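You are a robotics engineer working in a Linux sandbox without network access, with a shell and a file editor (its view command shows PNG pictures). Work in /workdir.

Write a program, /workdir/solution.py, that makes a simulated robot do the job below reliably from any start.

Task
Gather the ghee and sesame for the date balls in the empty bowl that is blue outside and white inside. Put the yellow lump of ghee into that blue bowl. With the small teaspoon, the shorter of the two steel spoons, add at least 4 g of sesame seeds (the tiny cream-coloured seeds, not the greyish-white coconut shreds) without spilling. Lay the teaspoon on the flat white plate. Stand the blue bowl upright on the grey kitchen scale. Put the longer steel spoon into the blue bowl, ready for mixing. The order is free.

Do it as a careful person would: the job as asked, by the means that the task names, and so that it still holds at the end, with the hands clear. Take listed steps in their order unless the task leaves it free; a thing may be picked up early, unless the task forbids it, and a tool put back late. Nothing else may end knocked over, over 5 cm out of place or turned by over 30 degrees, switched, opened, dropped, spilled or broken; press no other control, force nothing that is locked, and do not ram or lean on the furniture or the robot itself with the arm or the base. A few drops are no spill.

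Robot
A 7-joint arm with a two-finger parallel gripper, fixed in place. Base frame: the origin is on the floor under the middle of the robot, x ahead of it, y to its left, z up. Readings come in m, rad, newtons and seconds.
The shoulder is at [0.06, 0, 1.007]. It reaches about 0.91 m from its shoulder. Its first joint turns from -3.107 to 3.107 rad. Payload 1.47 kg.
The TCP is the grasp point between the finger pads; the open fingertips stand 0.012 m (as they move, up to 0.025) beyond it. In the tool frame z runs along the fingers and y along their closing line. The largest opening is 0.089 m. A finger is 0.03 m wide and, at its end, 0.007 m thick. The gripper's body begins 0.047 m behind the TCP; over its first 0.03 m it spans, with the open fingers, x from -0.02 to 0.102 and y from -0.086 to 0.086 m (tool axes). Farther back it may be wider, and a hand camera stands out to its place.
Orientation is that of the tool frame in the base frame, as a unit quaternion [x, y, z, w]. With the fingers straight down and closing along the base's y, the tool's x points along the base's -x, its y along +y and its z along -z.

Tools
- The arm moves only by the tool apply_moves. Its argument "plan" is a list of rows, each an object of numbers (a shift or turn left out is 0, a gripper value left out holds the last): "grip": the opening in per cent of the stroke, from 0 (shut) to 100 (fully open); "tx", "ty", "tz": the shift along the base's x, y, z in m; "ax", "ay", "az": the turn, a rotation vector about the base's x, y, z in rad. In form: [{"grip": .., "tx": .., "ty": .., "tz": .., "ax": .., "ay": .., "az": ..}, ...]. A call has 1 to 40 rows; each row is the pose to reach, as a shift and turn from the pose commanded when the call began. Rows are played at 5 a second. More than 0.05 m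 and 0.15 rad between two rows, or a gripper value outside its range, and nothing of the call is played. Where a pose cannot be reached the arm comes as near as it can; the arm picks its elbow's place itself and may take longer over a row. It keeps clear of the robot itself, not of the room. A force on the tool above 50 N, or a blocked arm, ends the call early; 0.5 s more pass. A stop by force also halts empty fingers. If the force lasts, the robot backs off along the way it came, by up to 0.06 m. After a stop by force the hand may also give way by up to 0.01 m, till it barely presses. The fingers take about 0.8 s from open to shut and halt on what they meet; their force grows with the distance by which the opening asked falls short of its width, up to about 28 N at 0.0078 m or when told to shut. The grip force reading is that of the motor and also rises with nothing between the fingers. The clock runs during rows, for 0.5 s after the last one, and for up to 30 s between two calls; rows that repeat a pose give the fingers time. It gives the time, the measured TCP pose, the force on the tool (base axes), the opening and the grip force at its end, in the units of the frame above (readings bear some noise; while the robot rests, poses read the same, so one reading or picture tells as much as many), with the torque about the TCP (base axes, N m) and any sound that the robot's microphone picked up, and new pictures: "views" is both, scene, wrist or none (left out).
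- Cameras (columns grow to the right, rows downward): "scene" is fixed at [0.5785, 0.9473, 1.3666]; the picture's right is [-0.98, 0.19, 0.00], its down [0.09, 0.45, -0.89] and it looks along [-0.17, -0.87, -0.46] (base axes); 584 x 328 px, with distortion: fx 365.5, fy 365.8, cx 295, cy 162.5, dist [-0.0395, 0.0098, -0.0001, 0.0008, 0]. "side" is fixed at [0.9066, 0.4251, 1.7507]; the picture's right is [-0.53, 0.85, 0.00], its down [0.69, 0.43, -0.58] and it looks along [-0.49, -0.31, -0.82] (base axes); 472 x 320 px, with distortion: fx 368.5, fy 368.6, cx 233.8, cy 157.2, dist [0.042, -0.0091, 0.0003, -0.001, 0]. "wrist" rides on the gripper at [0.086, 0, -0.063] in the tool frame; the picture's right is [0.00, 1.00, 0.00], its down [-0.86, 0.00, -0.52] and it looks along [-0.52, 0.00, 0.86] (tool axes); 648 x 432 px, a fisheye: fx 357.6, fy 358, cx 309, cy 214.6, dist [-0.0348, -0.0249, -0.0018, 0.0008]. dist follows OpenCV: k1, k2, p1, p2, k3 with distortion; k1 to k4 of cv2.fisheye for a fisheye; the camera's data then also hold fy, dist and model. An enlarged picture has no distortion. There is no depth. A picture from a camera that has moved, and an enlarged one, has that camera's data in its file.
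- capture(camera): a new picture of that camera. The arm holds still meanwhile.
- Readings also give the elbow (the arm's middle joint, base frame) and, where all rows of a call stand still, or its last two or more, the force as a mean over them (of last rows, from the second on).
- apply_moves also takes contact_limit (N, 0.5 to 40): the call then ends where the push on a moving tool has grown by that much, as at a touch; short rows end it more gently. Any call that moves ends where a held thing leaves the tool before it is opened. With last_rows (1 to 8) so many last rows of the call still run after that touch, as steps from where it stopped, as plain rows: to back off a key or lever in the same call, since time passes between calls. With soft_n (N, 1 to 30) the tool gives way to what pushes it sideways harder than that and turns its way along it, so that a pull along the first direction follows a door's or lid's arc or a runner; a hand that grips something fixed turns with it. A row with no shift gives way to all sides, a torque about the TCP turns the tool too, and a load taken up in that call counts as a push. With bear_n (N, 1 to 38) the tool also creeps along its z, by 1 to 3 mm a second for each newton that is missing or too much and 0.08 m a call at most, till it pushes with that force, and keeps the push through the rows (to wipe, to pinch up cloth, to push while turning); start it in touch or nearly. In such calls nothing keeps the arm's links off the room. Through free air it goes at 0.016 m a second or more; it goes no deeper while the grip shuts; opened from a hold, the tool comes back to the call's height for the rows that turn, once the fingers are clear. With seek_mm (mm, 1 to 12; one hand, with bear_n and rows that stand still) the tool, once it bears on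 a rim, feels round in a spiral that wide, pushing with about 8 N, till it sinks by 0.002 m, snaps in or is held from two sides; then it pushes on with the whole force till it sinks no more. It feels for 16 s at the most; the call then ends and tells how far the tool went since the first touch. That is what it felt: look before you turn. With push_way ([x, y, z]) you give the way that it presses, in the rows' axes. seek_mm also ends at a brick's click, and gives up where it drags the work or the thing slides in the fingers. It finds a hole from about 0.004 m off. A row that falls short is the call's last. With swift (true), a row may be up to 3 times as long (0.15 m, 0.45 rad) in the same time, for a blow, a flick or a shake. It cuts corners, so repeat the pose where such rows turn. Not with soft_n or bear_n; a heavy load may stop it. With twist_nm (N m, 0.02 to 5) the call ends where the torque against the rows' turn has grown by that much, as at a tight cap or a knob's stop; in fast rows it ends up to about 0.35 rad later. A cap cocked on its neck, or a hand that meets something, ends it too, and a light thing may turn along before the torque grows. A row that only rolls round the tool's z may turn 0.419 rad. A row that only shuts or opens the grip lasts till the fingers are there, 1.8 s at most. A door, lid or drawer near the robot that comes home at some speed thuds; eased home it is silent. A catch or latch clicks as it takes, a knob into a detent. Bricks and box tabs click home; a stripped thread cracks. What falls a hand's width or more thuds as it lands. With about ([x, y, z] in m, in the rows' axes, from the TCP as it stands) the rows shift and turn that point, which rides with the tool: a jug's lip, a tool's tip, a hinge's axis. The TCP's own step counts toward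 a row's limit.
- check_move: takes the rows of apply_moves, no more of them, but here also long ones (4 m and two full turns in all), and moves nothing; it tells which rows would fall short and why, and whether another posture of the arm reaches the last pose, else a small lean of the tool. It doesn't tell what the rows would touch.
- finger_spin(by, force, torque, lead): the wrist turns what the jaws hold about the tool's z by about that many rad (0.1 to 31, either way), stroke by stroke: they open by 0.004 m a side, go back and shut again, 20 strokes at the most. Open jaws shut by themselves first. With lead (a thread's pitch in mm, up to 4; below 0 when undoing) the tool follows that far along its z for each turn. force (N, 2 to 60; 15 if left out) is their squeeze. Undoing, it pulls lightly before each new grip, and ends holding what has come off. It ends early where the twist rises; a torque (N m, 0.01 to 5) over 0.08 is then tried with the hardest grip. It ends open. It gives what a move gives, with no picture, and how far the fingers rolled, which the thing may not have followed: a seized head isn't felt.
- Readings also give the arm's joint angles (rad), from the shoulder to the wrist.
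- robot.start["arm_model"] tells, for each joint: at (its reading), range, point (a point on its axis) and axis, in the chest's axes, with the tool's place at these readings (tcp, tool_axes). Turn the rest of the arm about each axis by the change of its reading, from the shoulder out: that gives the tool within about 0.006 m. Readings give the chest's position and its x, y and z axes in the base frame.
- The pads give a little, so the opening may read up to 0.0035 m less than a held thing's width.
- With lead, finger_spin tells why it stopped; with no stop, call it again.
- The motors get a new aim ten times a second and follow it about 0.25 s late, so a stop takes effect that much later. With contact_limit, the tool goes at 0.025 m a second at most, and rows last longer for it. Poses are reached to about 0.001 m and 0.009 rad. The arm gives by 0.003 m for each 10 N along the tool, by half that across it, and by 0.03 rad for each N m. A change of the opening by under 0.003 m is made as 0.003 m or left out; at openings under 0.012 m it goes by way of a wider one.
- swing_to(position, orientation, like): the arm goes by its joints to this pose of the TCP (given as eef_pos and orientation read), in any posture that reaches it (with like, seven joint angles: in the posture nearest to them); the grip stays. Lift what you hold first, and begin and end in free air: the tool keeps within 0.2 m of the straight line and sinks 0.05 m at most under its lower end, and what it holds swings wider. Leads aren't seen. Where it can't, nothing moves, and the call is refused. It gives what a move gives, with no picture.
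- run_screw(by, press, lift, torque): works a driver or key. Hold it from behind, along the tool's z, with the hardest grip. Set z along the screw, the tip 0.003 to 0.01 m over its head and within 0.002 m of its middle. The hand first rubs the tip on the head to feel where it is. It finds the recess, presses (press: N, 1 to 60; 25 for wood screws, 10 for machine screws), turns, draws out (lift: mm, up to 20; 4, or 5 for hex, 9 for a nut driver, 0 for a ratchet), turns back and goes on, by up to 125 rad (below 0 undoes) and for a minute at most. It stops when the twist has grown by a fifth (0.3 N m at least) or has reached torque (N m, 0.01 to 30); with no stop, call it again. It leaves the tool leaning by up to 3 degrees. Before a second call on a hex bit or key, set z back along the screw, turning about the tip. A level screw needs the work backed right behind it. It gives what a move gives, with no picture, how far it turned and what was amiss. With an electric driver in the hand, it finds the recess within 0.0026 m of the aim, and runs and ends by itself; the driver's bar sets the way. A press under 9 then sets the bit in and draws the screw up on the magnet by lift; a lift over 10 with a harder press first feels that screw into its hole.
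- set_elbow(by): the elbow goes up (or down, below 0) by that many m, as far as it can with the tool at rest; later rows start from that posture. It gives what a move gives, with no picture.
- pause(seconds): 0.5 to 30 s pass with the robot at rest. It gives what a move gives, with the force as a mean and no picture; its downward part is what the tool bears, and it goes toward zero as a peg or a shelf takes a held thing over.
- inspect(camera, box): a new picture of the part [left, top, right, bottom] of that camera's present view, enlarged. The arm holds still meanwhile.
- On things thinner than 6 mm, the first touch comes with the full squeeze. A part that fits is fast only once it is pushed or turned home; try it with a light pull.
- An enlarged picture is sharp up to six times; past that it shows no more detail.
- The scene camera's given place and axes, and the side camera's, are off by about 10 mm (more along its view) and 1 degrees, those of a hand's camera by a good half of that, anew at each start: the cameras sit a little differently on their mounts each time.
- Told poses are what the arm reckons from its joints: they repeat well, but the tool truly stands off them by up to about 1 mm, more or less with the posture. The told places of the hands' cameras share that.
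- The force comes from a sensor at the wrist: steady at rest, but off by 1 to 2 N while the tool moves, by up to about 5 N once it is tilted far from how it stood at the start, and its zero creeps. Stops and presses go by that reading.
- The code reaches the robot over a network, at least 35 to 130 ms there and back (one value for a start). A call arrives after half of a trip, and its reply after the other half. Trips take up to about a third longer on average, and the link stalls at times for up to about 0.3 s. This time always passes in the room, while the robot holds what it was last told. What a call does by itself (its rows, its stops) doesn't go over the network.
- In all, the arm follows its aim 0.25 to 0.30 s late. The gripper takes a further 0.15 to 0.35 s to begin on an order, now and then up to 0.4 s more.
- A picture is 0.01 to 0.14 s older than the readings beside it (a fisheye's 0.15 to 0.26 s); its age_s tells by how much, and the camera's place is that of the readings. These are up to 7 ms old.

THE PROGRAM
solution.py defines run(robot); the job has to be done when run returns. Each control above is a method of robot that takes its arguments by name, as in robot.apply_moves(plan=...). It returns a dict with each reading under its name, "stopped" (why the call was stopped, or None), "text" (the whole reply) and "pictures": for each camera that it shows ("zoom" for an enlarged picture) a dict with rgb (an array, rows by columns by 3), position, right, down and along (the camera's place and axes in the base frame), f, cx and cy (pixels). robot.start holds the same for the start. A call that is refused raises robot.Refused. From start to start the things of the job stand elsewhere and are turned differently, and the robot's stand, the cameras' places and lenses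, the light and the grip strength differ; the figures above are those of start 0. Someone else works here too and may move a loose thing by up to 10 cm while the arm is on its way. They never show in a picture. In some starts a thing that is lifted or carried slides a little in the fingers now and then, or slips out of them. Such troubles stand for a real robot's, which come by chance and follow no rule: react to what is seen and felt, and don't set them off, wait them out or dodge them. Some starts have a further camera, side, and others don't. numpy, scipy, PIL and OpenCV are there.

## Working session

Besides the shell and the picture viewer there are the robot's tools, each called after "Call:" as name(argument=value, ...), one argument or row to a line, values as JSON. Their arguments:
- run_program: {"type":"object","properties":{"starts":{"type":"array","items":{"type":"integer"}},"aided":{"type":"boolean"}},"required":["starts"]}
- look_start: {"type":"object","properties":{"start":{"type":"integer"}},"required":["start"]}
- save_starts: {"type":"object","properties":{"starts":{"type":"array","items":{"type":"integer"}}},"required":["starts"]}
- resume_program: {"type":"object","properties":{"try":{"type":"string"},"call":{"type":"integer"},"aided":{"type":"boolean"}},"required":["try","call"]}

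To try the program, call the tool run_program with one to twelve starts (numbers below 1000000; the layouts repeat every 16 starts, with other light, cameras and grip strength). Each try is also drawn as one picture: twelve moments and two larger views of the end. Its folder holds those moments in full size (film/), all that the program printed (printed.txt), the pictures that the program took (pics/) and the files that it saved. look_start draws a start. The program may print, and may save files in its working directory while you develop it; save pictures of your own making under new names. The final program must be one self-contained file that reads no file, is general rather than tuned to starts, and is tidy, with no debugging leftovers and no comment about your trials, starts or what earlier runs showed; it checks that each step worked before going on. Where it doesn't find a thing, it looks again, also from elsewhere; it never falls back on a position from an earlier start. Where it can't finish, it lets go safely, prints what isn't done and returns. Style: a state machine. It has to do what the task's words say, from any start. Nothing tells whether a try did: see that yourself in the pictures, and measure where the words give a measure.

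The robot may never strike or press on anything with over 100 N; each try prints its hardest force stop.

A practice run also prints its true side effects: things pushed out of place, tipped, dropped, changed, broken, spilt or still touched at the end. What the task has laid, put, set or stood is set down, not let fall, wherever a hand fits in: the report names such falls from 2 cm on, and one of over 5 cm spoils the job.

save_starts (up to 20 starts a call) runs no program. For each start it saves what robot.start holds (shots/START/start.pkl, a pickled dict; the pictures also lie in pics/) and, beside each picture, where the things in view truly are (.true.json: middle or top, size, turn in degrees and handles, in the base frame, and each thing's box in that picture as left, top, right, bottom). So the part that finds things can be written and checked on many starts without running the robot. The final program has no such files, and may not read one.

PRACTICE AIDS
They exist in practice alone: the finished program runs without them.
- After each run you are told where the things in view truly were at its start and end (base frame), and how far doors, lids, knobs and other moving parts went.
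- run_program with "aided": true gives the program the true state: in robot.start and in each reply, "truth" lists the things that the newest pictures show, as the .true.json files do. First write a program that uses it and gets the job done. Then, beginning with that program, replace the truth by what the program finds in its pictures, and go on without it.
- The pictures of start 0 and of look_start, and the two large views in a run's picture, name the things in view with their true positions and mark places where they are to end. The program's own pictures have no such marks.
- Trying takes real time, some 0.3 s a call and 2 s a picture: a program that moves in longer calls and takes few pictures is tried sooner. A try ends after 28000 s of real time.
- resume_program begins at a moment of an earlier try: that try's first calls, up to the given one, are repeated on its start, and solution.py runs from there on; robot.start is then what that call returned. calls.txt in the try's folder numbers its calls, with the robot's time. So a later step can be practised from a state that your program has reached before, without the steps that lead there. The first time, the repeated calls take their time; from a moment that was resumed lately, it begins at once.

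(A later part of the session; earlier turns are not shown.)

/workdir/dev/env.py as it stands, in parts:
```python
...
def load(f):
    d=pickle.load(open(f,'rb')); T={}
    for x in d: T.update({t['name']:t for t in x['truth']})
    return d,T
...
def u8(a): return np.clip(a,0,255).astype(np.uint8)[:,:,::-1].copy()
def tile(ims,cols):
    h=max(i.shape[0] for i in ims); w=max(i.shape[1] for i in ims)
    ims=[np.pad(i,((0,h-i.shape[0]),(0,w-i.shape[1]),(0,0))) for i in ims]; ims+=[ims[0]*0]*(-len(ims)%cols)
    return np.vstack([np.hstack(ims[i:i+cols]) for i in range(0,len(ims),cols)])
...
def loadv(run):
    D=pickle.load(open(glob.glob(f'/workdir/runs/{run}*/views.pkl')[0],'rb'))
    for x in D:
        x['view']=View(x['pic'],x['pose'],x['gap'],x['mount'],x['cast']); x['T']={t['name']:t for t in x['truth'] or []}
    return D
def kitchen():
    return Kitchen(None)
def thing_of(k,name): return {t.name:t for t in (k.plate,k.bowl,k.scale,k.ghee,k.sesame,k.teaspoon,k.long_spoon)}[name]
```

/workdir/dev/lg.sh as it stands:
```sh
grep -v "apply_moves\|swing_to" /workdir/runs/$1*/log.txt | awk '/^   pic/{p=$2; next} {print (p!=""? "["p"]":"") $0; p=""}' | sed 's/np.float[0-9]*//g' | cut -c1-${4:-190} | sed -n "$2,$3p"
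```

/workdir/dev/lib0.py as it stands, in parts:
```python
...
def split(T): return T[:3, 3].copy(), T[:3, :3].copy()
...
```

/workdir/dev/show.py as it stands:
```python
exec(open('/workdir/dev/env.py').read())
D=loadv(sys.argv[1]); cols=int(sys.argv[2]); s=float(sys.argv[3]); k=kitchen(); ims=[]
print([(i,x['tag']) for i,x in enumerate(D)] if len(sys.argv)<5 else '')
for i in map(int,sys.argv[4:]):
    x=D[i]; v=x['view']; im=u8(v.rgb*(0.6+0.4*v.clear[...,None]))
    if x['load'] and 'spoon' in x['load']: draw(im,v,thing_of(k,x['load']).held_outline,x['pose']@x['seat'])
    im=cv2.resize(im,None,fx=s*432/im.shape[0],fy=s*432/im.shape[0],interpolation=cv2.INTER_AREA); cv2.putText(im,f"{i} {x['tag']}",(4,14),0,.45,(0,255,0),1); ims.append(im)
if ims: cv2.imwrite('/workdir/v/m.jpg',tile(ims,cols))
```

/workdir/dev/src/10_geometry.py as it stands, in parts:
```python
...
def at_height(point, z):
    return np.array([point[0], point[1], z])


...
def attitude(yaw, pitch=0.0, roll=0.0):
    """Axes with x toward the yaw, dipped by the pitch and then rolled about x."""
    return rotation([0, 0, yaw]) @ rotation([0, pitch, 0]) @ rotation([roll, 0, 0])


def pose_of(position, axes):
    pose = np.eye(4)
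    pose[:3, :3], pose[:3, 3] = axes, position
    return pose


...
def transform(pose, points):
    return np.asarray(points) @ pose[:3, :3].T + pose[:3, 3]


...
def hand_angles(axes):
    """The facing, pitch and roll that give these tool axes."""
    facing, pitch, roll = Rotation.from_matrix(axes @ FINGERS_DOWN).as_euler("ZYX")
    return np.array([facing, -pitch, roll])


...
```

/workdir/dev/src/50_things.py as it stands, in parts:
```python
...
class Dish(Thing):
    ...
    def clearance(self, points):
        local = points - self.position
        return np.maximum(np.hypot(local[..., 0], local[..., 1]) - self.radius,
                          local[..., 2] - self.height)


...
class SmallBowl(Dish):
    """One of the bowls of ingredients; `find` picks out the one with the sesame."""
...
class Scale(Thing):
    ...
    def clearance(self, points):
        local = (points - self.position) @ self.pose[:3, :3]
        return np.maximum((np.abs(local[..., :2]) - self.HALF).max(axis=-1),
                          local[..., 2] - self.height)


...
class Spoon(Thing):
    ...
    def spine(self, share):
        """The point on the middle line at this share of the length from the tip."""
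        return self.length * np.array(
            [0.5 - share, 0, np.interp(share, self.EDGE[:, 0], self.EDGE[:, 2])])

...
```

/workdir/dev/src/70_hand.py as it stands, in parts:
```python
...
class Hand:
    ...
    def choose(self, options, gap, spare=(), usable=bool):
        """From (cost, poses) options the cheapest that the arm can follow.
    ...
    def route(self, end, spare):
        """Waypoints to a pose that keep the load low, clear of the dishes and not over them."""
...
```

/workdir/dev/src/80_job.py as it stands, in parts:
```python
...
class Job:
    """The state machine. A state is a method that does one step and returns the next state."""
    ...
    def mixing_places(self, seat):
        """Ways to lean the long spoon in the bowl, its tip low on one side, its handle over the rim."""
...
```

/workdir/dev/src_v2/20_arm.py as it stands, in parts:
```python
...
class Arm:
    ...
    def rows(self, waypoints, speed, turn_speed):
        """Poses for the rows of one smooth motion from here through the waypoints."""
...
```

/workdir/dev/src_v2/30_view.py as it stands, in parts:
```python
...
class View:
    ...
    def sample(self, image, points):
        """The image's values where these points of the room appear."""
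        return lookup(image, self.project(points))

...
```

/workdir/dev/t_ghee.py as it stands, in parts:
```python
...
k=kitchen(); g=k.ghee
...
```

```bash
cd /workdir; bash dev/lg.sh 016_start105 1 400 160 | awk '/^scoop 207/{f=1} f' | grep -v "sight sesame\|sight blue" | sed -n 7,100p | cut -c1-165
```

```text
scoop 235.4
[30]   track True 0.38 moved [0.009, -0.0, 0.006] [-0.009, -0.713, 0.025] angles [0.003, -0.537, -0.108] err [-0.002, 0.008, 0.015] yaw 107/103.0 tilt 45/9
[31]   track False 0.01 moved [-0.0, -0.0, 0.0] [-0.0, 0.0, -0.0] angles [0.003, -0.537, -0.108] err [-0.005, 0.013, 0.005] yaw 116/114.0 tilt 5/42
lay_teaspoon 243.1
[32]   track True 0.42 moved [-0.013, 0.0, 0.002] [0.007, 0.516, 0.025] angles [-0.024, -0.022, -0.11] err [0.002, -0.001, -0.002] yaw 144/141.0 tilt 30/41
   sight plate (0.81, [0.32, 0.318, 0.9]) err [0.002, -0.0, 0.0] yaw 0/-45.0 tilt 0/0
[33]   track True 0.55 moved [-0.001, 0.001, 0.0] [0.001, 0.069, -0.043] angles [0.019, 0.048, -0.11] err [0.002, -0.001, -0.004] yaw 140/140.0 tilt 4/12
   sight plate (0.84, [0.319, 0.318, 0.9]) err [0.001, 0.0, 0.0] yaw 0/-45.0 tilt 0/0
[34]   sight plate (0.78, [0.319, 0.318, 0.9]) err [0.001, 0.0, 0.0] yaw 0/-45.0 tilt 0/0
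   sight teaspoon (0.62, [0.32, 0.32, 0.905]) err [0.001, 0.0, -0.001] yaw 143/143.0 tilt 14/18
take_teaspoon 265.5
[35]   sight teaspoon (0.66, [0.32, 0.319, 0.905]) err [0.001, -0.0, -0.001] yaw 142/143.0 tilt 14/18
[36]   track True 0.66 moved [-0.0, -0.001, 0.0] [-0.0, -0.025, 0.02] angles [0.018, 0.286, -0.131] err [0.002, -0.001, -0.002] yaw 143/143.0 tilt 14/18
scoop 281.3
[37]   track True 0.44 moved [0.0, -0.001, -0.0] [0.0, 0.023, 0.007] angles [0.012, 0.309, -0.131] err [0.001, -0.001, -0.002] yaw 105/105.0 tilt 3/5
[38]   covered 0.34 0.0
TROUBLE the teaspoon came up empty
recover 295.8
scoop 297.7
[39]   track True 0.35 moved [-0.0, 0.0, 0.0] [-0.0, -0.02, -0.002] angles [0.013, 0.289, -0.131] err [0.001, -0.001, -0.002] yaw 105/104.0 tilt 5/6
[40]   covered 0.22 0.0
TROUBLE the teaspoon came up empty
recover 308.5
scoop 310.4
[41]   track False 0.21 moved [0.0, -0.0, -0.0] [0.0, -0.0, 0.0] angles [0.013, 0.289, -0.131] err [0.002, -0.001, -0.002] yaw 105/104.0 tilt 4/5
[42]   covered 0.16 0.0
TROUBLE the teaspoon came up empty
recover 321.1
take_teaspoon 334.7
[43]   sight teaspoon (0.51, [0.323, 0.319, 0.905]) err [0.003, -0.003, -0.001] yaw 142/143.0 tilt 0/18
[44]   track False 0.13 moved [0.0, -0.0, -0.0] [0.0, 0.0, -0.0] angles [-0.001, 0.153, -0.003] err [0.004, -0.003, -0.001] yaw 142/144.0 tilt 0/18
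TROUBLE the teaspoon does not show between the fingers
recover 350.1
take_teaspoon 362.7
[45]   sight teaspoon (0.54, [0.321, 0.319, 0.905]) err [0.002, -0.001, -0.001] yaw 144/145.0 tilt 14/18
TROUBLE stopped in row 6: the held thing left the tool; the commanded pose is now the measured one
recover 378.0
[46]   sight teaspoon (0.56, [0.324, 0.318, 0.905]) err [0.002, 0.001, -0.002] yaw 145/146.0 tilt 14/18
take_teaspoon 387.6
[47]   sight teaspoon (0.54, [0.324, 0.317, 0.905]) err [0.002, -0.0, -0.002] yaw 145/146.0 tilt 14/18
[48]   track True 0.39 moved [-0.002, 0.001, -0.0] [-0.001, 0.063, -0.002] angles [0.002, 0.207, -0.005] err [0.002, -0.003, -0.003] yaw 146/145.0 tilt 15/11
scoop 403.7
[49]   track False 0.11 moved [-0.0, -0.0, 0.0] [-0.0, -0.0, 0.0] angles [0.002, 0.207, -0.005] err [-0.0, -0.003, -0.004] yaw 105/104.0 tilt 6/11
[50]   covered 0.17 0.0
TROUBLE the teaspoon came up empty
recover 418.1
scoop 419.9
[51]   track True 0.46 moved [0.006, 0.0, 0.006] [0.029, -0.64, -0.079] angles [0.083, -0.433, -0.007] err [-0.001, -0.0, 0.009] yaw 102/104.0 tilt 41/11
[52]   track True 0.61 moved [-0.013, 0.0, -0.007] [-0.002, -0.48, 0.015] angles [0.107, -0.91, 0.054] err [0.0, 0.008, 0.006] yaw -78/-76.0 tilt 32/35
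[53]   track False -0.0 moved [0.0, -0.0, 0.0] [0.0, 0.0, 0.0] angles [0.107, -0.91, 0.054] err [0.002, 0.009, 0.005] yaw -79/-88.0 tilt 4/95
[54]   track False -0.0 moved [0.0, -0.0, 0.0] [0.0, 0.0, 0.0] angles [0.107, -0.91, 0.054] err [0.002, 0.009, 0.005] yaw -79/-88.0 tilt 4/95
lay_teaspoon 436.9
[55]   track False 0.0 moved [0.0, -0.0, 0.0] [0.0, 0.0, 0.0] angles [0.107, -0.91, 0.054] err [-0.005, 0.009, 0.003] yaw -41/-49.0 tilt 0/95
   sight plate None 
[56]   track False -0.0 moved [0.0, -0.0, 0.0] [0.0, 0.0, 0.0] angles [0.107, -0.91, 0.054] err [-0.006, 0.01, 0.003] yaw -41/-49.0 tilt 0/94
   sight plate (0.7, [0.252, 0.351, 0.9]) err [-0.001, -0.001, 0.0] yaw 0/-59.0 tilt 0/0
[57]   track False 0.0 moved [0.0, -0.0, 0.0] [0.0, 0.0, 0.0] angles [0.107, -0.91, 0.054] err [-0.008, 0.01, 0.001] yaw -30/-38.0 tilt 0/94
   sight plate (0.5, [0.248, 0.351, 0.9]) err [-0.005, -0.001, 0.0] yaw 0/-59.0 tilt 0/0
TROUBLE the teaspoon met something before it was down
recover 449.6
lay_teaspoon 451.4
[58]   track False -0.0 moved [0.0, -0.0, 0.0] [0.0, 0.0, 0.0] angles [0.107, -0.91, 0.054] err [-0.011, 0.012, -0.007] yaw -30/-36.0 tilt 0/90
   sight plate (0.57, [0.243, 0.353, 0.9]) err [-0.01, 0.002, 0.0] yaw 0/-59.0 tilt 0/0
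[59]   sight plate (0.83, [0.254, 0.351, 0.9]) err [0.001, 0.0, 0.0] yaw 0/-59.0 tilt 0/0
   sight teaspoon (0.59, [0.248, 0.344, 0.905]) err [0.0, 0.0, -0.001] yaw -48/-48.0 tilt 0/5
take_teaspoon 465.4
[60]   sight teaspoon (0.64, [0.248, 0.344, 0.905]) err [0.0, -0.0, -0.001] yaw -48/-48.0 tilt 0/5
[61]   track True 0.58 moved [0.0, -0.0, 0.0] [-0.0, -0.026, 0.001] angles [-0.005, 0.125, -0.005] err [-0.0, -0.0, -0.001] yaw -48/-48.0 tilt 1/5
scoop 481.6
[62]   track True 0.49 moved [-0.001, 0.0, -0.0] [0.0, 0.014, 0.001] angles [-0.006, 0.139, -0.004] err [0.0, -0.0, -0.001] yaw 105/105.0 tilt 5/3
[63]   covered 0.3 0.0
TROUBLE the teaspoon came up empty
recover 498.7
scoop 500.5
[64]   track False 0.17 moved [-0.0, 0.0, -0.0] [-0.0, -0.0, 0.0] angles [-0.006, 0.139, -0.004] err [0.001, -0.0, -0.001] yaw 105/105.0 tilt 4/6
[65]   covered 0.22 0.0
TROUBLE the teaspoon came up empty
recover 511.2
take_teaspoon 526.9
[66]   sight teaspoon None 
[67]   sight teaspoon None 
[68]   sight teaspoon None 
[69]   sight teaspoon None 
[70]   sight teaspoon (0.53, [0.247, 0.343, 0.905]) err [-0.001, -0.001, -0.001] yaw -49/-48.0 tilt 0/0
[71]   sight teaspoon None 
[72]   sight teaspoon None 
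[73]   sight teaspoon None 
[74]   sight teaspoon None 
[75]   sight teaspoon (0.54, [0.248, 0.342, 0.905]) err [0.0, -0.002, -0.001] yaw -49/-48.0 tilt 0/0
[76]   sight teaspoon None 
[77]   sight teaspoon None 
[78]   sight teaspoon None 
[79]   sight teaspoon None 
[80]   sight teaspoon (0.52, [0.248, 0.342, 0.905]) err [-0.0, -0.002, -0.001] yaw -49/-48.0 tilt 0/0
```

```bash
cd /workdir; awk '/^take_teaspoon 149/{f=1} /^take_teaspoon 196/{f=0} f' runs/016_start114/log.txt | grep -v "pic\|swing" | sed -n 8,20p | cut -c1-150; python - <<'E'
exec(open('dev/env.py').read())
D=loadv('016_start114'); print([(i,x['T']['pistachio bowl']['centre']) for i,x in enumerate(D) if 'pistachio bowl' in x['T'] and i>20][:6])
E
bash dev/lg.sh 016_start114 1 400 160 | awk '/^take_long/{f=1} f' | head -14
```

```text
   sight teaspoon (0.53, [0.554, 0.423, 0.9]) err [0.002, 0.001, 0.0] yaw -165/-164.0 tilt 0/18
   apply_moves 6 t 167.2 p [0.549, 0.421, 1.006] F [-0.2, 0.0, 0.5] gap 0.0883 gf 0.0 q7 -2.672 q3 0.058 
   sight teaspoon (0.69, [0.555, 0.419, 0.9]) err [0.002, -0.001, -0.0] yaw -164/-164.0 tilt 14/18
   apply_moves 2 t 169.3 p [0.549, 0.421, 1.007] F [-0.4, 0.1, 0.3] gap 0.0221 gf 0.0 q7 -2.672 q3 0.058 
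   apply_moves 4 t 170.7 p [0.546, 0.431, 0.99] F [0.1, 0.1, 0.4] gap 0.0221 gf 0.1 q7 -2.637 q3 0.026 
   apply_moves 15 t 174.3 p [0.549, 0.423, 0.928] F [-0.4, 0.4, 0.6] gap 0.0221 gf 0.1 q7 -2.637 q3 -0.012 
   apply_moves 2 t 175.9 p [0.549, 0.423, 0.927] F [-0.4, 0.3, 0.4] gap 0.0069 gf 27.2 q7 -2.637 q3 -0.012 
   apply_moves 6 t 177.7 p [0.549, 0.423, 0.956] F [-0.6, 0.5, -0.1] gap 0.0064 gf 27.3 q7 -2.644 q3 -0.007 
   track True 0.44 moved [-0.003, -0.002, 0.002] [-0.001, 0.091, 0.029] angles [-0.032, 0.09, -0.124] err [0.004, 0.003, -0.0] yaw -161/-164.0 tilt 15
lay_teaspoon 177.7
   apply_moves 16 t 181.9 p [0.312, 0.315, 0.973] F [0.0, 0.2, 0.3] gap 0.0064 gf 27.6 q7 -1.66 q3 0.012 
   track True 0.73 moved [0.0, -0.001, 0.005] [0.001, -0.024, 0.041] angles [-0.073, 0.066, -0.126] err [0.005, -0.002, 0.005] yaw 145/142.0 tilt 1/8
   sight plate (0.71, [0.32, 0.316, 0.9]) err [0.002, -0.002, 0.0] yaw 0/-45.0 tilt 0/0
[(21, [0.631, 0.413, 0.925]), (22, [0.631, 0.413, 0.925]), (24, [0.631, 0.413, 0.925]), (25, [0.636, 0.405, 0.932]), (52, [0.629, 0.4, 0.932]), (53, [0.629, 0.4, 0.932])]
take_long_spoon 452.2
[55]   sight long spoon (0.65, [0.549, -0.012, 0.9]) err [-0.0, 0.0, 0.0] yaw -127/-128.0 tilt 0/0
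[56]   track True 0.75 moved [-0.0, -0.0, -0.0] [0.0, -0.002, 0.011] angles [3.137, -0.004, 0.001] err [-0.0, -0.001, -0.0] yaw -127/-127.0 tilt 0/3
put_long_spoon 468.5
[57]   track True 0.41 moved [-0.001, -0.001, 0.0] [0.0, 0.007, 0.028] angles [3.109, -0.011, 0.001] err [-0.004, -0.003, 0.007] yaw -120/-116.0 tilt 28/50
   sight blue bowl (0.77, [0.42, 0.686, 0.918]) err [-0.001, -0.001, 0.0] yaw 0/-85.0 tilt 0/0
TROUBLE the place is out of reach
recover 475.7
put_long_spoon 477.8
TROUBLE the place is out of reach
recover 477.8
put_long_spoon 479.6
TROUBLE the place is out of reach
recover 479.6
```

```bash
cd /workdir; awk '/^put_bowl/{f=1} f' runs/016_start114/log.txt | sed -n 1,48p | grep -v "swing\|pic" | sed 's/np.float[0-9]*//g' | cut -c1-140; python dev/show.py 016_start114 3 0.6 53 54 57
```

```text
put_bowl 434.3
   apply_moves 22 t 439.5 p [0.386, 0.535, 1.007] F [-0.5, -0.1, -4.2] gap 0.012 gf 28.2 q7 -1.51 q3 0.309 
   sight scale (0.81, [0.414, 0.581, 0.9]) err [0.001, -0.003, 0.0] yaw 50/-41.0 tilt 0/0
   apply_moves 14 t 442.8 p [0.387, 0.532, 0.983] F [-0.2, -0.1, -2.9] gap 0.012 gf 28.1 q7 -1.506 q3 0.309 stopped in row 13: the force on 
   apply_moves 2 t 444.2 p [0.387, 0.532, 0.983] F [-0.6, 0.2, -0.2] gap 0.0283 gf 0.0 q7 -1.508 q3 0.309 
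   apply_moves 7 t 446.1 p [0.377, 0.517, 1.041] F [-0.4, 0.3, -0.5] gap 0.0283 gf 0.1 q7 -1.532 q3 0.326 
   apply_moves 4 t 447.6 p [0.377, 0.517, 1.089] F [-0.6, 0.1, -0.3] gap 0.0283 gf 0.0 q7 -1.538 q3 0.333 
   apply_moves 4 t 452.2 p [0.368, 0.505, 1.102] F [-0.5, 0.2, -0.4] gap 0.0888 gf 0.1 q7 0.0 q3 0.265 
   sight scale (0.37, [0.414, 0.582, 0.9]) err [0.001, -0.002, 0.0] yaw 49/-41.0 tilt 0/0
   sight blue bowl (0.72, [0.423, 0.595, 0.918]) err [0.0, -0.001, 0.0] yaw 0/-88.0 tilt 0/0
   sight ghee ((0.83), [0.431, 0.606, 0.927]) err [-0.003, -0.003, 0.001] yaw 0/None tilt 0/None
take_long_spoon 452.2
   apply_moves 6 t 457.8 p [0.551, -0.011, 1.01] F [-0.3, 0.3, -0.1] gap 0.0888 gf 0.1 q7 -0.962 q3 -0.209 
   sight long spoon (0.65, [0.549, -0.012, 0.9]) err [-0.0, 0.0, 0.0] yaw -127/-128.0 tilt 0/0
   apply_moves 2 t 460.1 p [0.551, -0.011, 1.01] F [-0.7, 0.1, -0.1] gap 0.0221 gf 0.0 q7 -0.956 q3 -0.209 
   apply_moves 4 t 461.5 p [0.549, -0.012, 0.995] F [-0.6, -0.1, -0.1] gap 0.0221 gf 0.0 q7 -0.951 q3 -0.209 
   apply_moves 15 t 465.1 p [0.548, -0.012, 0.93] F [-0.6, 0.2, -0.1] gap 0.0221 gf 0.1 q7 -0.962 q3 -0.204 
   apply_moves 2 t 466.7 p [0.548, -0.012, 0.93] F [-0.4, 0.3, 0.1] gap 0.008 gf 28.3 q7 -0.962 q3 -0.202 
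   apply_moves 6 t 468.5 p [0.548, -0.012, 0.958] F [-0.7, -0.1, -0.5] gap 0.008 gf 28.5 q7 -0.956 q3 -0.202 
   track True 0.75 moved [-0.0, -0.0, -0.0] [0.0, -0.002, 0.011] angles [3.137, -0.004, 0.001] err [-0.0, -0.001, -0.0] yaw -127/-127.0 tilt
put_long_spoon 468.5
   apply_moves 31 t 475.7 p [0.441, 0.625, 1.059] F [-0.7, -0.6, -0.2] gap 0.0085 gf 27.4 q7 0.112 q3 0.304 
   track True 0.41 moved [-0.001, -0.001, 0.0] [0.0, 0.007, 0.028] angles [3.109, -0.011, 0.001] err [-0.004, -0.003, 0.007] yaw -120/-116.0
   sight blue bowl (0.77, [0.42, 0.686, 0.918]) err [-0.001, -0.001, 0.0] yaw 0/-85.0 tilt 0/0
TROUBLE the place is out of reach
recover 475.7
   apply_moves 6 t 477.8 p [0.442, 0.625, 1.089] F [-0.7, 0.0, -0.6] gap 0.0085 gf 27.5 q7 0.101 q3 0.305 
put_long_spoon 477.8
TROUBLE the place is out of reach
recover 477.8
   apply_moves 6 t 479.6 p [0.442, 0.626, 1.119] F [-0.5, -0.1, -0.6] gap 0.0085 gf 27.8 q7 0.093 q3 0.304 
put_long_spoon 479.6
TROUBLE the place is out of reach
recover 479.6
   apply_moves 6 t 481.4 p [0.441, 0.625, 1.149] F [-0.4, -0.1, -0.9] gap 0.0085 gf 27.9 q7 0.075 q3 0.293 
   apply_moves 32 t 488.7 p [0.549, -0.012, 0.96] F [-0.5, 0.3, -0.3] gap 0.008 gf 27.9 q7 -0.953 q3 -0.099 
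   apply_moves 5 t 490.3 p [0.548, -0.011, 0.944] F [-0.5, 0.2, -0.3] gap 0.008 gf 28.2 q7 -0.951 q3 -0.098 
   apply_moves 6 t 491.9 p [0.549, -0.011, 0.934] F [-0.3, -0.1, 0.7] gap 0.008 gf 28.2 q7 -0.953 q3 -0.096 stopped in row 5: the force on t
   apply_moves 2 t 493.3 p [0.549, -0.011, 0.934] F [-0.5, -0.1, -0.1] gap 0.0239 gf 0.0 q7 -0.953 q3 -0.096 
   apply_moves 7 t 495.3 p [0.548, -0.011, 0.993] F [-0.6, 0.1, -0.3] gap 0.0239 gf 0.1 q7 -0.949 q3 -0.094 
```

View /workdir/v/m.jpg

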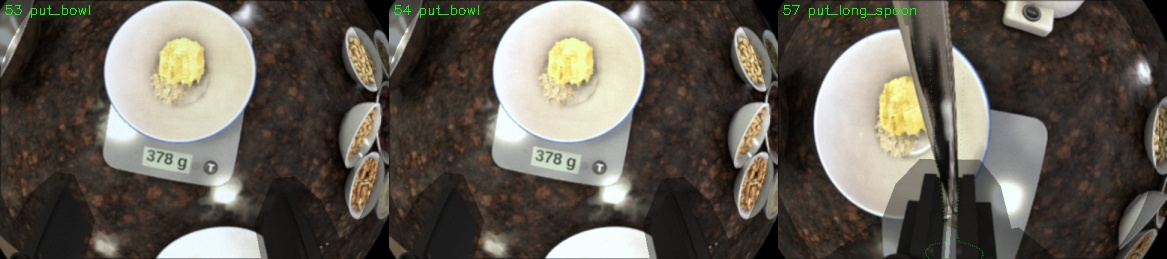

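```bash
cd /workdir; cat > dev/t_route.py <<'E'
exec(open('/workdir/dev/env.py').read())
class R: 
    start=pickle.load(open('/workdir/shots/0/start.pkl','rb')); Refused=KeyError
def job_at(D,i):
    j=Job(R); k=j.kitchen; T={}
    for x in D[:i+1]: T.update(x['T'])
    P=lambda n,z:pose_of(at_height(T[n]['centre'],T[n]['centre'][2]-z),attitude(math.radians((T[n].get('yaw') or 0)+90*('scale' in n))))
    k.plate.pose=P('side plate',.01); k.bowl.pose=P('cereal bowl',.034); k.scale.pose=P('kitchen scale',.009); k.sesame.pose=P('sesame bowl',.025); k.ghee.pose=P('ghee lump',.014)
    s=k.sesame.position; k.other_bowls=[SmallBowl('o',pose_of(s+d,np.eye(3))) for d in ([-.077,.087,0],[-.057,.2,0],[.113,-.03,0],[.035,.273,0])]
    x=D[i]; j.arm.reading=dict(R.start,eef_pos=x['pose'][:3,3],orientation=Rotation.from_matrix(x['pose'][:3,:3]).as_quat(),finger_gap=x['gap'])
    if x['load']: j.hand.load=thing_of(k,x['load']); j.hand.seat=x['seat']
    return j
if __name__=='__main__' and len(sys.argv)>2:
    D=loadv(sys.argv[1]); j=job_at(D,int(sys.argv[2])); h=j.hand; k=j.kitchen
    end=h.choose(j.mixing_places(h.seat),j.arm.gap,[k.bowl])[0]; w=h.route(end,[k.bowl])
    for p in w: print(p[:3,3],hand_angles(p[:3,:3]))
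    for p in j.arm.rows(w,.12,.5)[-16:]:
        b=transform(p@h.seat,h.load.body); print(p[:3,3],round(b[:,2].min(),3),round(k.bowl.clearance(b).min(),4))
E
python dev/t_route.py 016_start114 56
```

```text
[ 0.5483 -0.0116  0.9585] [ 0.9246 -0.0054  0.0027]
[0.4356 0.2976 1.0089] [0.9776 0.2342 0.0002]
[0.4412 0.6266 1.0593] [ 1.0305  0.4737 -0.0022]
[0.4412 0.6266 1.0593] [ 1.0305  0.4737 -0.0022]
[0.4356 0.2976 1.0089] 0.966 0.1518
[0.436  0.3211 1.0125] 0.968 0.1292
[0.4364 0.3446 1.0161] 0.971 0.1069
[0.4368 0.3681 1.0197] 0.974 0.085
[0.4372 0.3916 1.0233] 0.977 0.0636
[0.4376 0.4151 1.0269] 0.979 0.0458
[0.438  0.4386 1.0305] 0.982 0.0397
[0.4384 0.4621 1.0341] 0.984 0.038
[0.4388 0.4856 1.0377] 0.987 0.0373
[0.4392 0.5091 1.0413] 0.989 0.0311
[0.4396 0.5326 1.0449] 0.991 0.0221
[0.44   0.5561 1.0485] 0.993 0.0103
[0.4404 0.5796 1.0521] 0.996 0.0107
[0.4408 0.6031 1.0557] 0.998 0.0119
[0.4411 0.6187 1.0581] 0.999 0.0134
[0.4412 0.6266 1.0593] 1.0 0.0142
```

```bash
cd /workdir; cat > dev/t_cover.py <<'E'
exec(open('/workdir/dev/env.py').read())
k=kitchen(); sp=k.teaspoon
middle=sp.spine(0.16); hollow=np.vstack([middle+(sp.head-middle)*math.sqrt(s) for s in np.linspace(.02,.7,14)])
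def tone(x):
    v=x['view']; r,g,b=v.sample(cv2.GaussianBlur(v.rgb,(0,0),1.5),transform(x['pose']@x['seat'],hollow)).T
    return r,g,b
ims=[]
for f in sorted(glob.glob('/workdir/runs/01[456]*/views.pkl')):
    D=loadv(f.split('/')[-2]); L=[(i,x) for i,x in enumerate(D) if x['tag'] in('scoop','pour')][:8]
    if len(L)<4 or [x['tag'] for _,x in L[:4]]!=['scoop','scoop','pour','pour']: continue
    out=[]
    for a,b in ((0,1),(3,2),(4,5),(7,6),(0,4),(3,7),(0,3)):
        if max(a,b)>=len(L): continue
        r0,g0,b0=tone(L[a][1]); r1,g1,b1=tone(L[b][1])
        s0,s1=r0+g0-b0,r1+g1-b1
        out.append('%.2f/%.2f'%(np.mean(s1>1.25*s0+10),np.mean(s1>np.percentile(s0,85)*1.1)))
    print(f[14:26],*out,'| bare',np.percentile(s0,(10,50,85)).round(),'seeds',np.percentile(sum(np.array(tone(L[2][1]))*[[1],[1],[-1]]),(30,70)).round())
    row=[]
    for i in (0,1,2,3):
        x=L[i][1]; G=np.array([[(a,b,.009) for b in np.arange(.022,-.022,-.0005)] for a in np.arange(.08,.018,-.0005)])
        row.append(u8(x['view'].sample(x['view'].rgb,transform(x['pose']@x['seat'],G))))
    ims.append(np.hstack(row))
cv2.imwrite('/workdir/v/m.jpg',tile(ims,4))
E
python dev/t_cover.py
```

```text
014_start105 0.80/0.85 0.77/0.85 0.00/0.08 0.00/0.07 0.08/0.08 0.00/0.10 0.03/0.05 | bare [ 99. 121. 161.] seeds [183. 219.]
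014_start107 0.82/0.88 0.84/0.86 0.63/0.71 0.67/0.72 0.02/0.10 0.00/0.11 0.07/0.12 | bare [ 92. 116. 156.] seeds [221. 264.]
014_start20/ 0.85/0.89 0.64/0.68 0.02/0.01 0.00/0.13 0.18/0.22 0.01/0.02 0.16/0.19 | bare [ 75.  95. 130.] seeds [172. 201.]
015_start108 0.91/0.97 0.81/0.87 0.81/0.85 0.82/0.86 0.11/0.14 0.06/0.06 0.11/0.10 | bare [ 78. 101. 130.] seeds [176. 212.]
015_start111 0.87/0.96 0.79/0.84 0.74/0.79 0.79/0.85 0.03/0.13 0.00/0.06 0.08/0.11 | bare [ 94. 115. 142.] seeds [199. 242.]
015_start112 0.91/0.96 0.97/0.98 0.82/0.83 0.94/0.93 0.02/0.11 0.00/0.05 0.07/0.03 | bare [ 79. 103. 137.] seeds [243. 264.]
016_start105 0.82/0.89 0.92/0.95 0.78/0.80 0.85/0.90 0.03/0.04 0.05/0.10 0.09/0.05 | bare [104. 131. 175.] seeds [253. 268.]
016_start106 0.85/0.93 0.90/0.94 0.73/0.77 0.68/0.75 0.00/0.10 0.02/0.11 0.05/0.10 | bare [ 87. 113. 151.] seeds [244. 269.]
016_start109 0.95/0.96 0.95/0.96 0.72/0.73 0.75/0.77 0.13/0.11 0.04/0.09 0.17/0.11 | bare [ 87. 111. 148.] seeds [245. 262.]
016_start113 0.82/0.90 0.84/0.91 0.71/0.74 0.70/0.73 0.02/0.12 0.06/0.12 0.07/0.13 | bare [ 89. 112. 156.] seeds [244. 263.]
016_start114 0.84/0.98 0.92/1.00 0.88/0.97 0.24/0.00 0.01/0.07 0.68/0.72 0.04/0.05 | bare [128. 152. 190.] seeds [266. 281.]
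```

View /workdir/v/m.jpg

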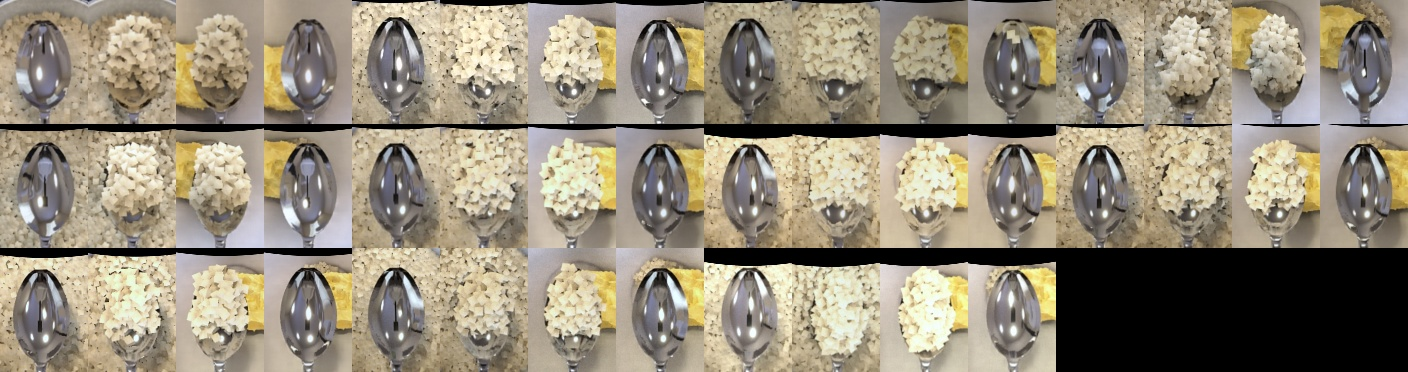

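```bash
cd /workdir; wc -l dev/src/*.py; cat dev/src/00_head.py dev/src/10_geometry.py dev/src/20_arm.py
```

```text
   31 dev/src/00_head.py
  106 dev/src/10_geometry.py
  180 dev/src/20_arm.py
  137 dev/src/30_view.py
   98 dev/src/40_outline.py
  244 dev/src/50_things.py
  187 dev/src/60_kitchen.py
  192 dev/src/70_hand.py
  392 dev/src/80_job.py
 1567 total
"""Gather ghee and sesame in the blue bowl, stand it on the scale and add the mixing spoon.

The job is a state machine (class Job). Every state looks with the hand camera, acts, checks
the result and names the next state. Lengths are in metres and angles in radians; poses are
4 x 4 matrices in the robot's base frame.
"""
import itertools
import math
from collections import Counter, namedtuple

import cv2
import numpy as np
from scipy.fft import fft2, ifft2
from scipy.optimize import least_squares
from scipy.spatial.transform import Rotation

COUNTER = 0.900

# The hand, in the tool frame.
STROKE = 0.0889
FINGER_HALF_WIDTH = 0.015
HAND_UNDERSIDE = np.array([(x, y, -0.047) for x in np.linspace(-0.02, 0.102, 5)
                           for y in np.linspace(-1, 1, 5) * (0.075 if x < 0.03 else 0.04)])

UP = np.array([0.0, 0.0, 1.0])


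class Trouble(Exception):
    """A step did not go as planned; the state machine decides what follows."""


# ---------------------------------------------------------------- geometry

def wrap(angle):
    return (angle + math.pi) % (2 * math.pi) - math.pi


def heading(angle):
    return np.array([math.cos(angle), math.sin(angle), 0.0])


def bearing(vector):
    return math.atan2(vector[1], vector[0])


def apart(a, b):
    """Distance between two points as seen from above."""
    return math.hypot(a[0] - b[0], a[1] - b[1])


def at_height(point, z):
    return np.array([point[0], point[1], z])


def rotation(vector):
    return cv2.Rodrigues(np.asarray(vector, float))[0]


def rotation_vector(matrix):
    return Rotation.from_matrix(matrix).as_rotvec()


def attitude(yaw, pitch=0.0, roll=0.0):
    """Axes with x toward the yaw, dipped by the pitch and then rolled about x."""
    return rotation([0, 0, yaw]) @ rotation([0, pitch, 0]) @ rotation([roll, 0, 0])


def pose_of(position, axes):
    pose = np.eye(4)
    pose[:3, :3], pose[:3, 3] = axes, position
    return pose


def shifted(pose, shift):
    return pose_of(pose[:3, 3] + shift, pose[:3, :3])


def drawn_back(pose, distance):
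    """The tool's pose moved back along its fingers."""
    return shifted(pose, -distance * pose[:3, 2])


def inverse(pose):
    return np.linalg.inv(pose)


def transform(pose, points):
    return np.asarray(points) @ pose[:3, :3].T + pose[:3, 3]


def pose_error(a, b):
    """Distance and angle between two poses."""
    turn = rotation_vector(a[:3, :3] @ b[:3, :3].T)
    return np.linalg.norm(a[:3, 3] - b[:3, 3]), np.linalg.norm(turn)


FINGERS_DOWN = np.diag([1.0, -1.0, -1.0])


def hand_axes(facing, pitch=0.0, roll=0.0):
    """Tool axes with the camera's side toward `facing`.

    A positive pitch swings the fingertips toward that side, a positive roll to its left.
    """
    return attitude(facing, -pitch, roll) @ FINGERS_DOWN


def hand_angles(axes):
    """The facing, pitch and roll that give these tool axes."""
    facing, pitch, roll = Rotation.from_matrix(axes @ FINGERS_DOWN).as_euler("ZYX")
    return np.array([facing, -pitch, roll])


def finger_reach(gap):
    """How far the fingertips stand beyond the TCP; they swing on links of 55 mm."""
    return math.sqrt(0.055 ** 2 - (gap / 2 - 0.009) ** 2) - 0.030


def finger_points(gap, margin=0.0):
    """Corners of the blade and of the link of each finger, in the tool frame."""
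    tip, half = finger_reach(gap) + margin, FINGER_HALF_WIDTH + margin
    inner, outer = gap / 2 - margin, gap / 2 + margin
    blade = ((inner, tip), (outer + 0.007, tip), (outer + 0.014, tip - 0.016),
             (outer + 0.016, tip - 0.045), (inner, tip - 0.045))
    link = ((inner, tip - 0.040), (outer + 0.018, tip - 0.036), (0.036 + outer / 2, -0.030),
            (0.045 + outer / 2, -0.047), (inner, -0.047))
    return np.array([[(x, side * y, z) for x in (-half, 0, half) for y, z in profile]
                     for side in (-1, 1) for profile in (blade, link)])


def hand_points(gap):
    """Points along the edges of the fingers and on the underside of the hand."""
    corners = finger_points(gap).reshape(4, 3, 5, 3)
    edges = np.linspace(corners, np.roll(corners, -1, axis=2), 4, endpoint=False)
    return np.vstack([edges.reshape(-1, 3), HAND_UNDERSIDE])


# ---------------------------------------------------------------- the arm

class Kinematics:
    """Tells which poses the arm reaches with its elbow up and its joints off their ends."""

    FREE = [0, 1, 3, 4, 5, 6]
    LOW = np.array([-1.2, -1.5, 0.0, 0.70, -2.2, 0.20, -2.80])
    HIGH = np.array([1.7, 1.6, 0.0, 2.88, 2.2, 2.90, 2.80])

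    def __init__(self, start):
        model = start["arm_model"]
        chest = pose_of(start["chest position"], np.array(start["chest axes"]).T)
        self.zero = np.array(model["at"])
        self.points = transform(chest, model["point"])
        axes = np.array(model["axis"]) @ chest[:3, :3].T
        self.axes = axes / np.linalg.norm(axes, axis=1, keepdims=True)
        tool_axes = Rotation.from_matrix(np.array(model["tool_axes"]).T).as_matrix()
        self.tool = chest @ pose_of(model["tcp"], tool_axes)
        self.shoulder = self.points[0]

    def azimuth(self, point):
        return bearing(np.asarray(point) - self.shoulder)

    def forward(self, joints):
        """The tool's pose and its Jacobian."""
        link, points, axes = np.eye(4), [], []
        for point, axis, angle in zip(self.points, self.axes, joints - self.zero):
            points.append(transform(link, point))
            axes.append(link[:3, :3] @ axis)
            turn = rotation(axis * angle)
            link = link @ pose_of(point - turn @ point, turn)
        tool = link @ self.tool
        return tool, np.vstack([np.cross(axes, tool[:3, 3] - points).T, np.transpose(axes)])

    def solve(self, pose):
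        """Joint angles for a pose, or None where it is out of comfortable reach."""
        wrist = transform(pose, [0, 0, -0.25])
        if np.linalg.norm(wrist - self.shoulder) > 0.73:
            return None
        azimuth = self.azimuth(wrist)
        twist = wrap(azimuth - hand_angles(pose[:3, :3])[0])
        joints = np.array([azimuth, 0.2, 0.0, 1.6, 0.0, 1.2, twist])
        for _ in range(25):
            tool, jacobian = self.forward(joints)
            turn = cv2.Rodrigues(pose[:3, :3] @ tool[:3, :3].T)[0].ravel()
            error = np.r_[pose[:3, 3] - tool[:3, 3], turn]
            if np.abs(error).max() < 3e-4:
                joints[6] = wrap(joints[6])
                return joints if np.all((joints >= self.LOW) & (joints <= self.HIGH)) else None
            free = jacobian[:, self.FREE]
            step = free.T @ np.linalg.solve(free @ free.T + 1e-5 * np.eye(6), error)
            joints[self.FREE] += step * min(1.0, 0.5 / np.abs(step).max())
            joints[3] = max(joints[3], 0.5)
        return None

    def reaches(self, *poses):
        return all(self.solve(pose) is not None for pose in poses)

    def between(self, start, end, fraction):
        """A pose on the way, with the hand turning round the side on which the wrist can."""
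        a, b = hand_angles(start[:3, :3]), hand_angles(end[:3, :3])
        for angles, pose in ((a, start), (b, end)):
            azimuth = self.azimuth(pose[:3, 3])
            angles[0] = azimuth + wrap(angles[0] - azimuth)
        if abs(wrap(b[0] - a[0])) < 0.3:
            b[0] = a[0] + wrap(b[0] - a[0])
        position = start[:3, 3] + fraction * (end[:3, 3] - start[:3, 3])
        return pose_of(position, hand_axes(*(a + fraction * (b - a))))

    def passes(self, *poses):
        """Whether the arm can go through these poses one after the other."""
        return self.reaches(*poses) and all(
            self.reaches(self.between(a, b, fraction))
            for a, b in zip(poses, poses[1:]) if pose_error(a, b)[0] + pose_error(a, b)[1] > 0.25
            for fraction in (0.25, 0.5, 0.75))

    def raised(self, pose, z):
        """The pose lifted to at least this height and drawn in as far as the reach asks."""
        position = at_height(pose[:3, 3], max(z, pose[2, 3]))
        inward = -heading(self.azimuth(position))
        for distance in np.arange(0.0, 0.3, 0.015):
            candidate = pose_of(position + distance * inward, pose[:3, :3])
            if self.reaches(candidate):
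                return candidate
        return pose_of(position, pose[:3, :3])


class Arm:
    """Motions in absolute poses on top of the robot's relative rows."""

    ROW_TIME = 0.2
    SWING_HEIGHT = COUNTER + 0.19

    def __init__(self, robot):
        self.robot = robot
        self.reading = robot.start
        self.kin = Kinematics(robot.start)

    @property
    def pose(self):
        axes = Rotation.from_quat(self.reading["orientation"]).as_matrix()
        return pose_of(self.reading["eef_pos"], axes)

    @property
    def position(self):
        return np.array(self.reading["eef_pos"])

    @property
    def gap(self):
        return self.reading["finger_gap"]

    @property
    def squeeze(self):
        return self.reading["grip_force"]

    def play(self, poses, gap=None, **options):
        """Play one row for each pose. Returns why the motion was stopped, or None."""
        for first in range(0, len(poses), 40):
            origin, rows = self.pose, []
            for pose in poses[first:first + 40]:
                values = np.r_[pose[:3, 3] - origin[:3, 3],
                               rotation_vector(pose[:3, :3] @ origin[:3, :3].T)]
                rows.append(dict(zip(("tx", "ty", "tz", "ax", "ay", "az"), map(float, values))))
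                if gap is not None:
                    rows[-1]["grip"] = float(np.clip(100 * gap / STROKE, 0, 100))
            self.reading = self.robot.apply_moves(plan=rows, **options)
            if self.reading["stopped"]:
                return self.reading["stopped"]
        return None

    def rows(self, waypoints, speed, turn_speed):
        """Poses for the rows of one smooth motion from here through the waypoints."""
        samples = [self.pose]
        for end in waypoints:
            start = samples[-1]
            samples += [self.kin.between(start, end, f) for f in np.linspace(0, 1, 9)[1:]]
        steps = np.array([pose_error(a, b) for a, b in zip(samples, samples[1:])])
        clock = np.r_[0, np.cumsum(np.max(steps / [speed, turn_speed], axis=1) + 1e-6)]
        count = math.ceil(clock[-1] / self.ROW_TIME) + 2
        pace = np.minimum(np.minimum(np.arange(1, count + 1), np.arange(count, 0, -1)), 3)
        index = np.interp(np.cumsum(pace) / pace.sum() * clock[-1], clock, np.arange(len(clock)))
        whole = np.minimum(index.astype(int), len(samples) - 2)
        return [self.kin.between(samples[k], samples[k + 1], i - k) for k, i in zip(whole, index)]

    def move(self, *waypoints, speed=0.2, turn_speed=0.65, gap=None):
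        """Go through free air; a stop or a miss of the last pose is trouble."""
        rows = self.rows(waypoints, speed, turn_speed)
        stopped = self.play(rows + rows[-1:], gap)
        if stopped:
            raise Trouble(stopped)
        distance, angle = pose_error(self.pose, waypoints[-1])
        if distance > 0.008 or angle > 0.05:
            raise Trouble("the arm fell short of its aim")

    def feel(self, *waypoints, force=3.0, speed=0.025):
        """Go slowly and stop at a touch. Returns whether something was touched."""
        stopped = self.play(self.rows(waypoints, speed, 0.25), contact_limit=force)
        if stopped and "left the tool" in stopped:
            raise Trouble(stopped)
        return bool(stopped)

    def grip(self, gap):
        self.play([self.pose] * 2, gap)

    def travel(self, pose, gap=None):
        """Bring the empty hand to a pose by way of the free air above the things."""
        if self.position[2] < self.SWING_HEIGHT - 0.01:
            self.play(self.rows([self.kin.raised(self.pose, self.SWING_HEIGHT)], 0.2, 0.65))
        above = self.kin.raised(pose, self.SWING_HEIGHT)
        joints = self.kin.solve(above)
        if joints is None:
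            raise Trouble("the place is out of reach")
        self.reading = self.robot.swing_to(
            position=above[:3, 3].tolist(), like=joints.tolist(),
            orientation=Rotation.from_matrix(above[:3, :3]).as_quat().tolist())
        if self.reading["stopped"]:
            raise Trouble(self.reading["stopped"])
        self.move(pose, gap=gap)
```

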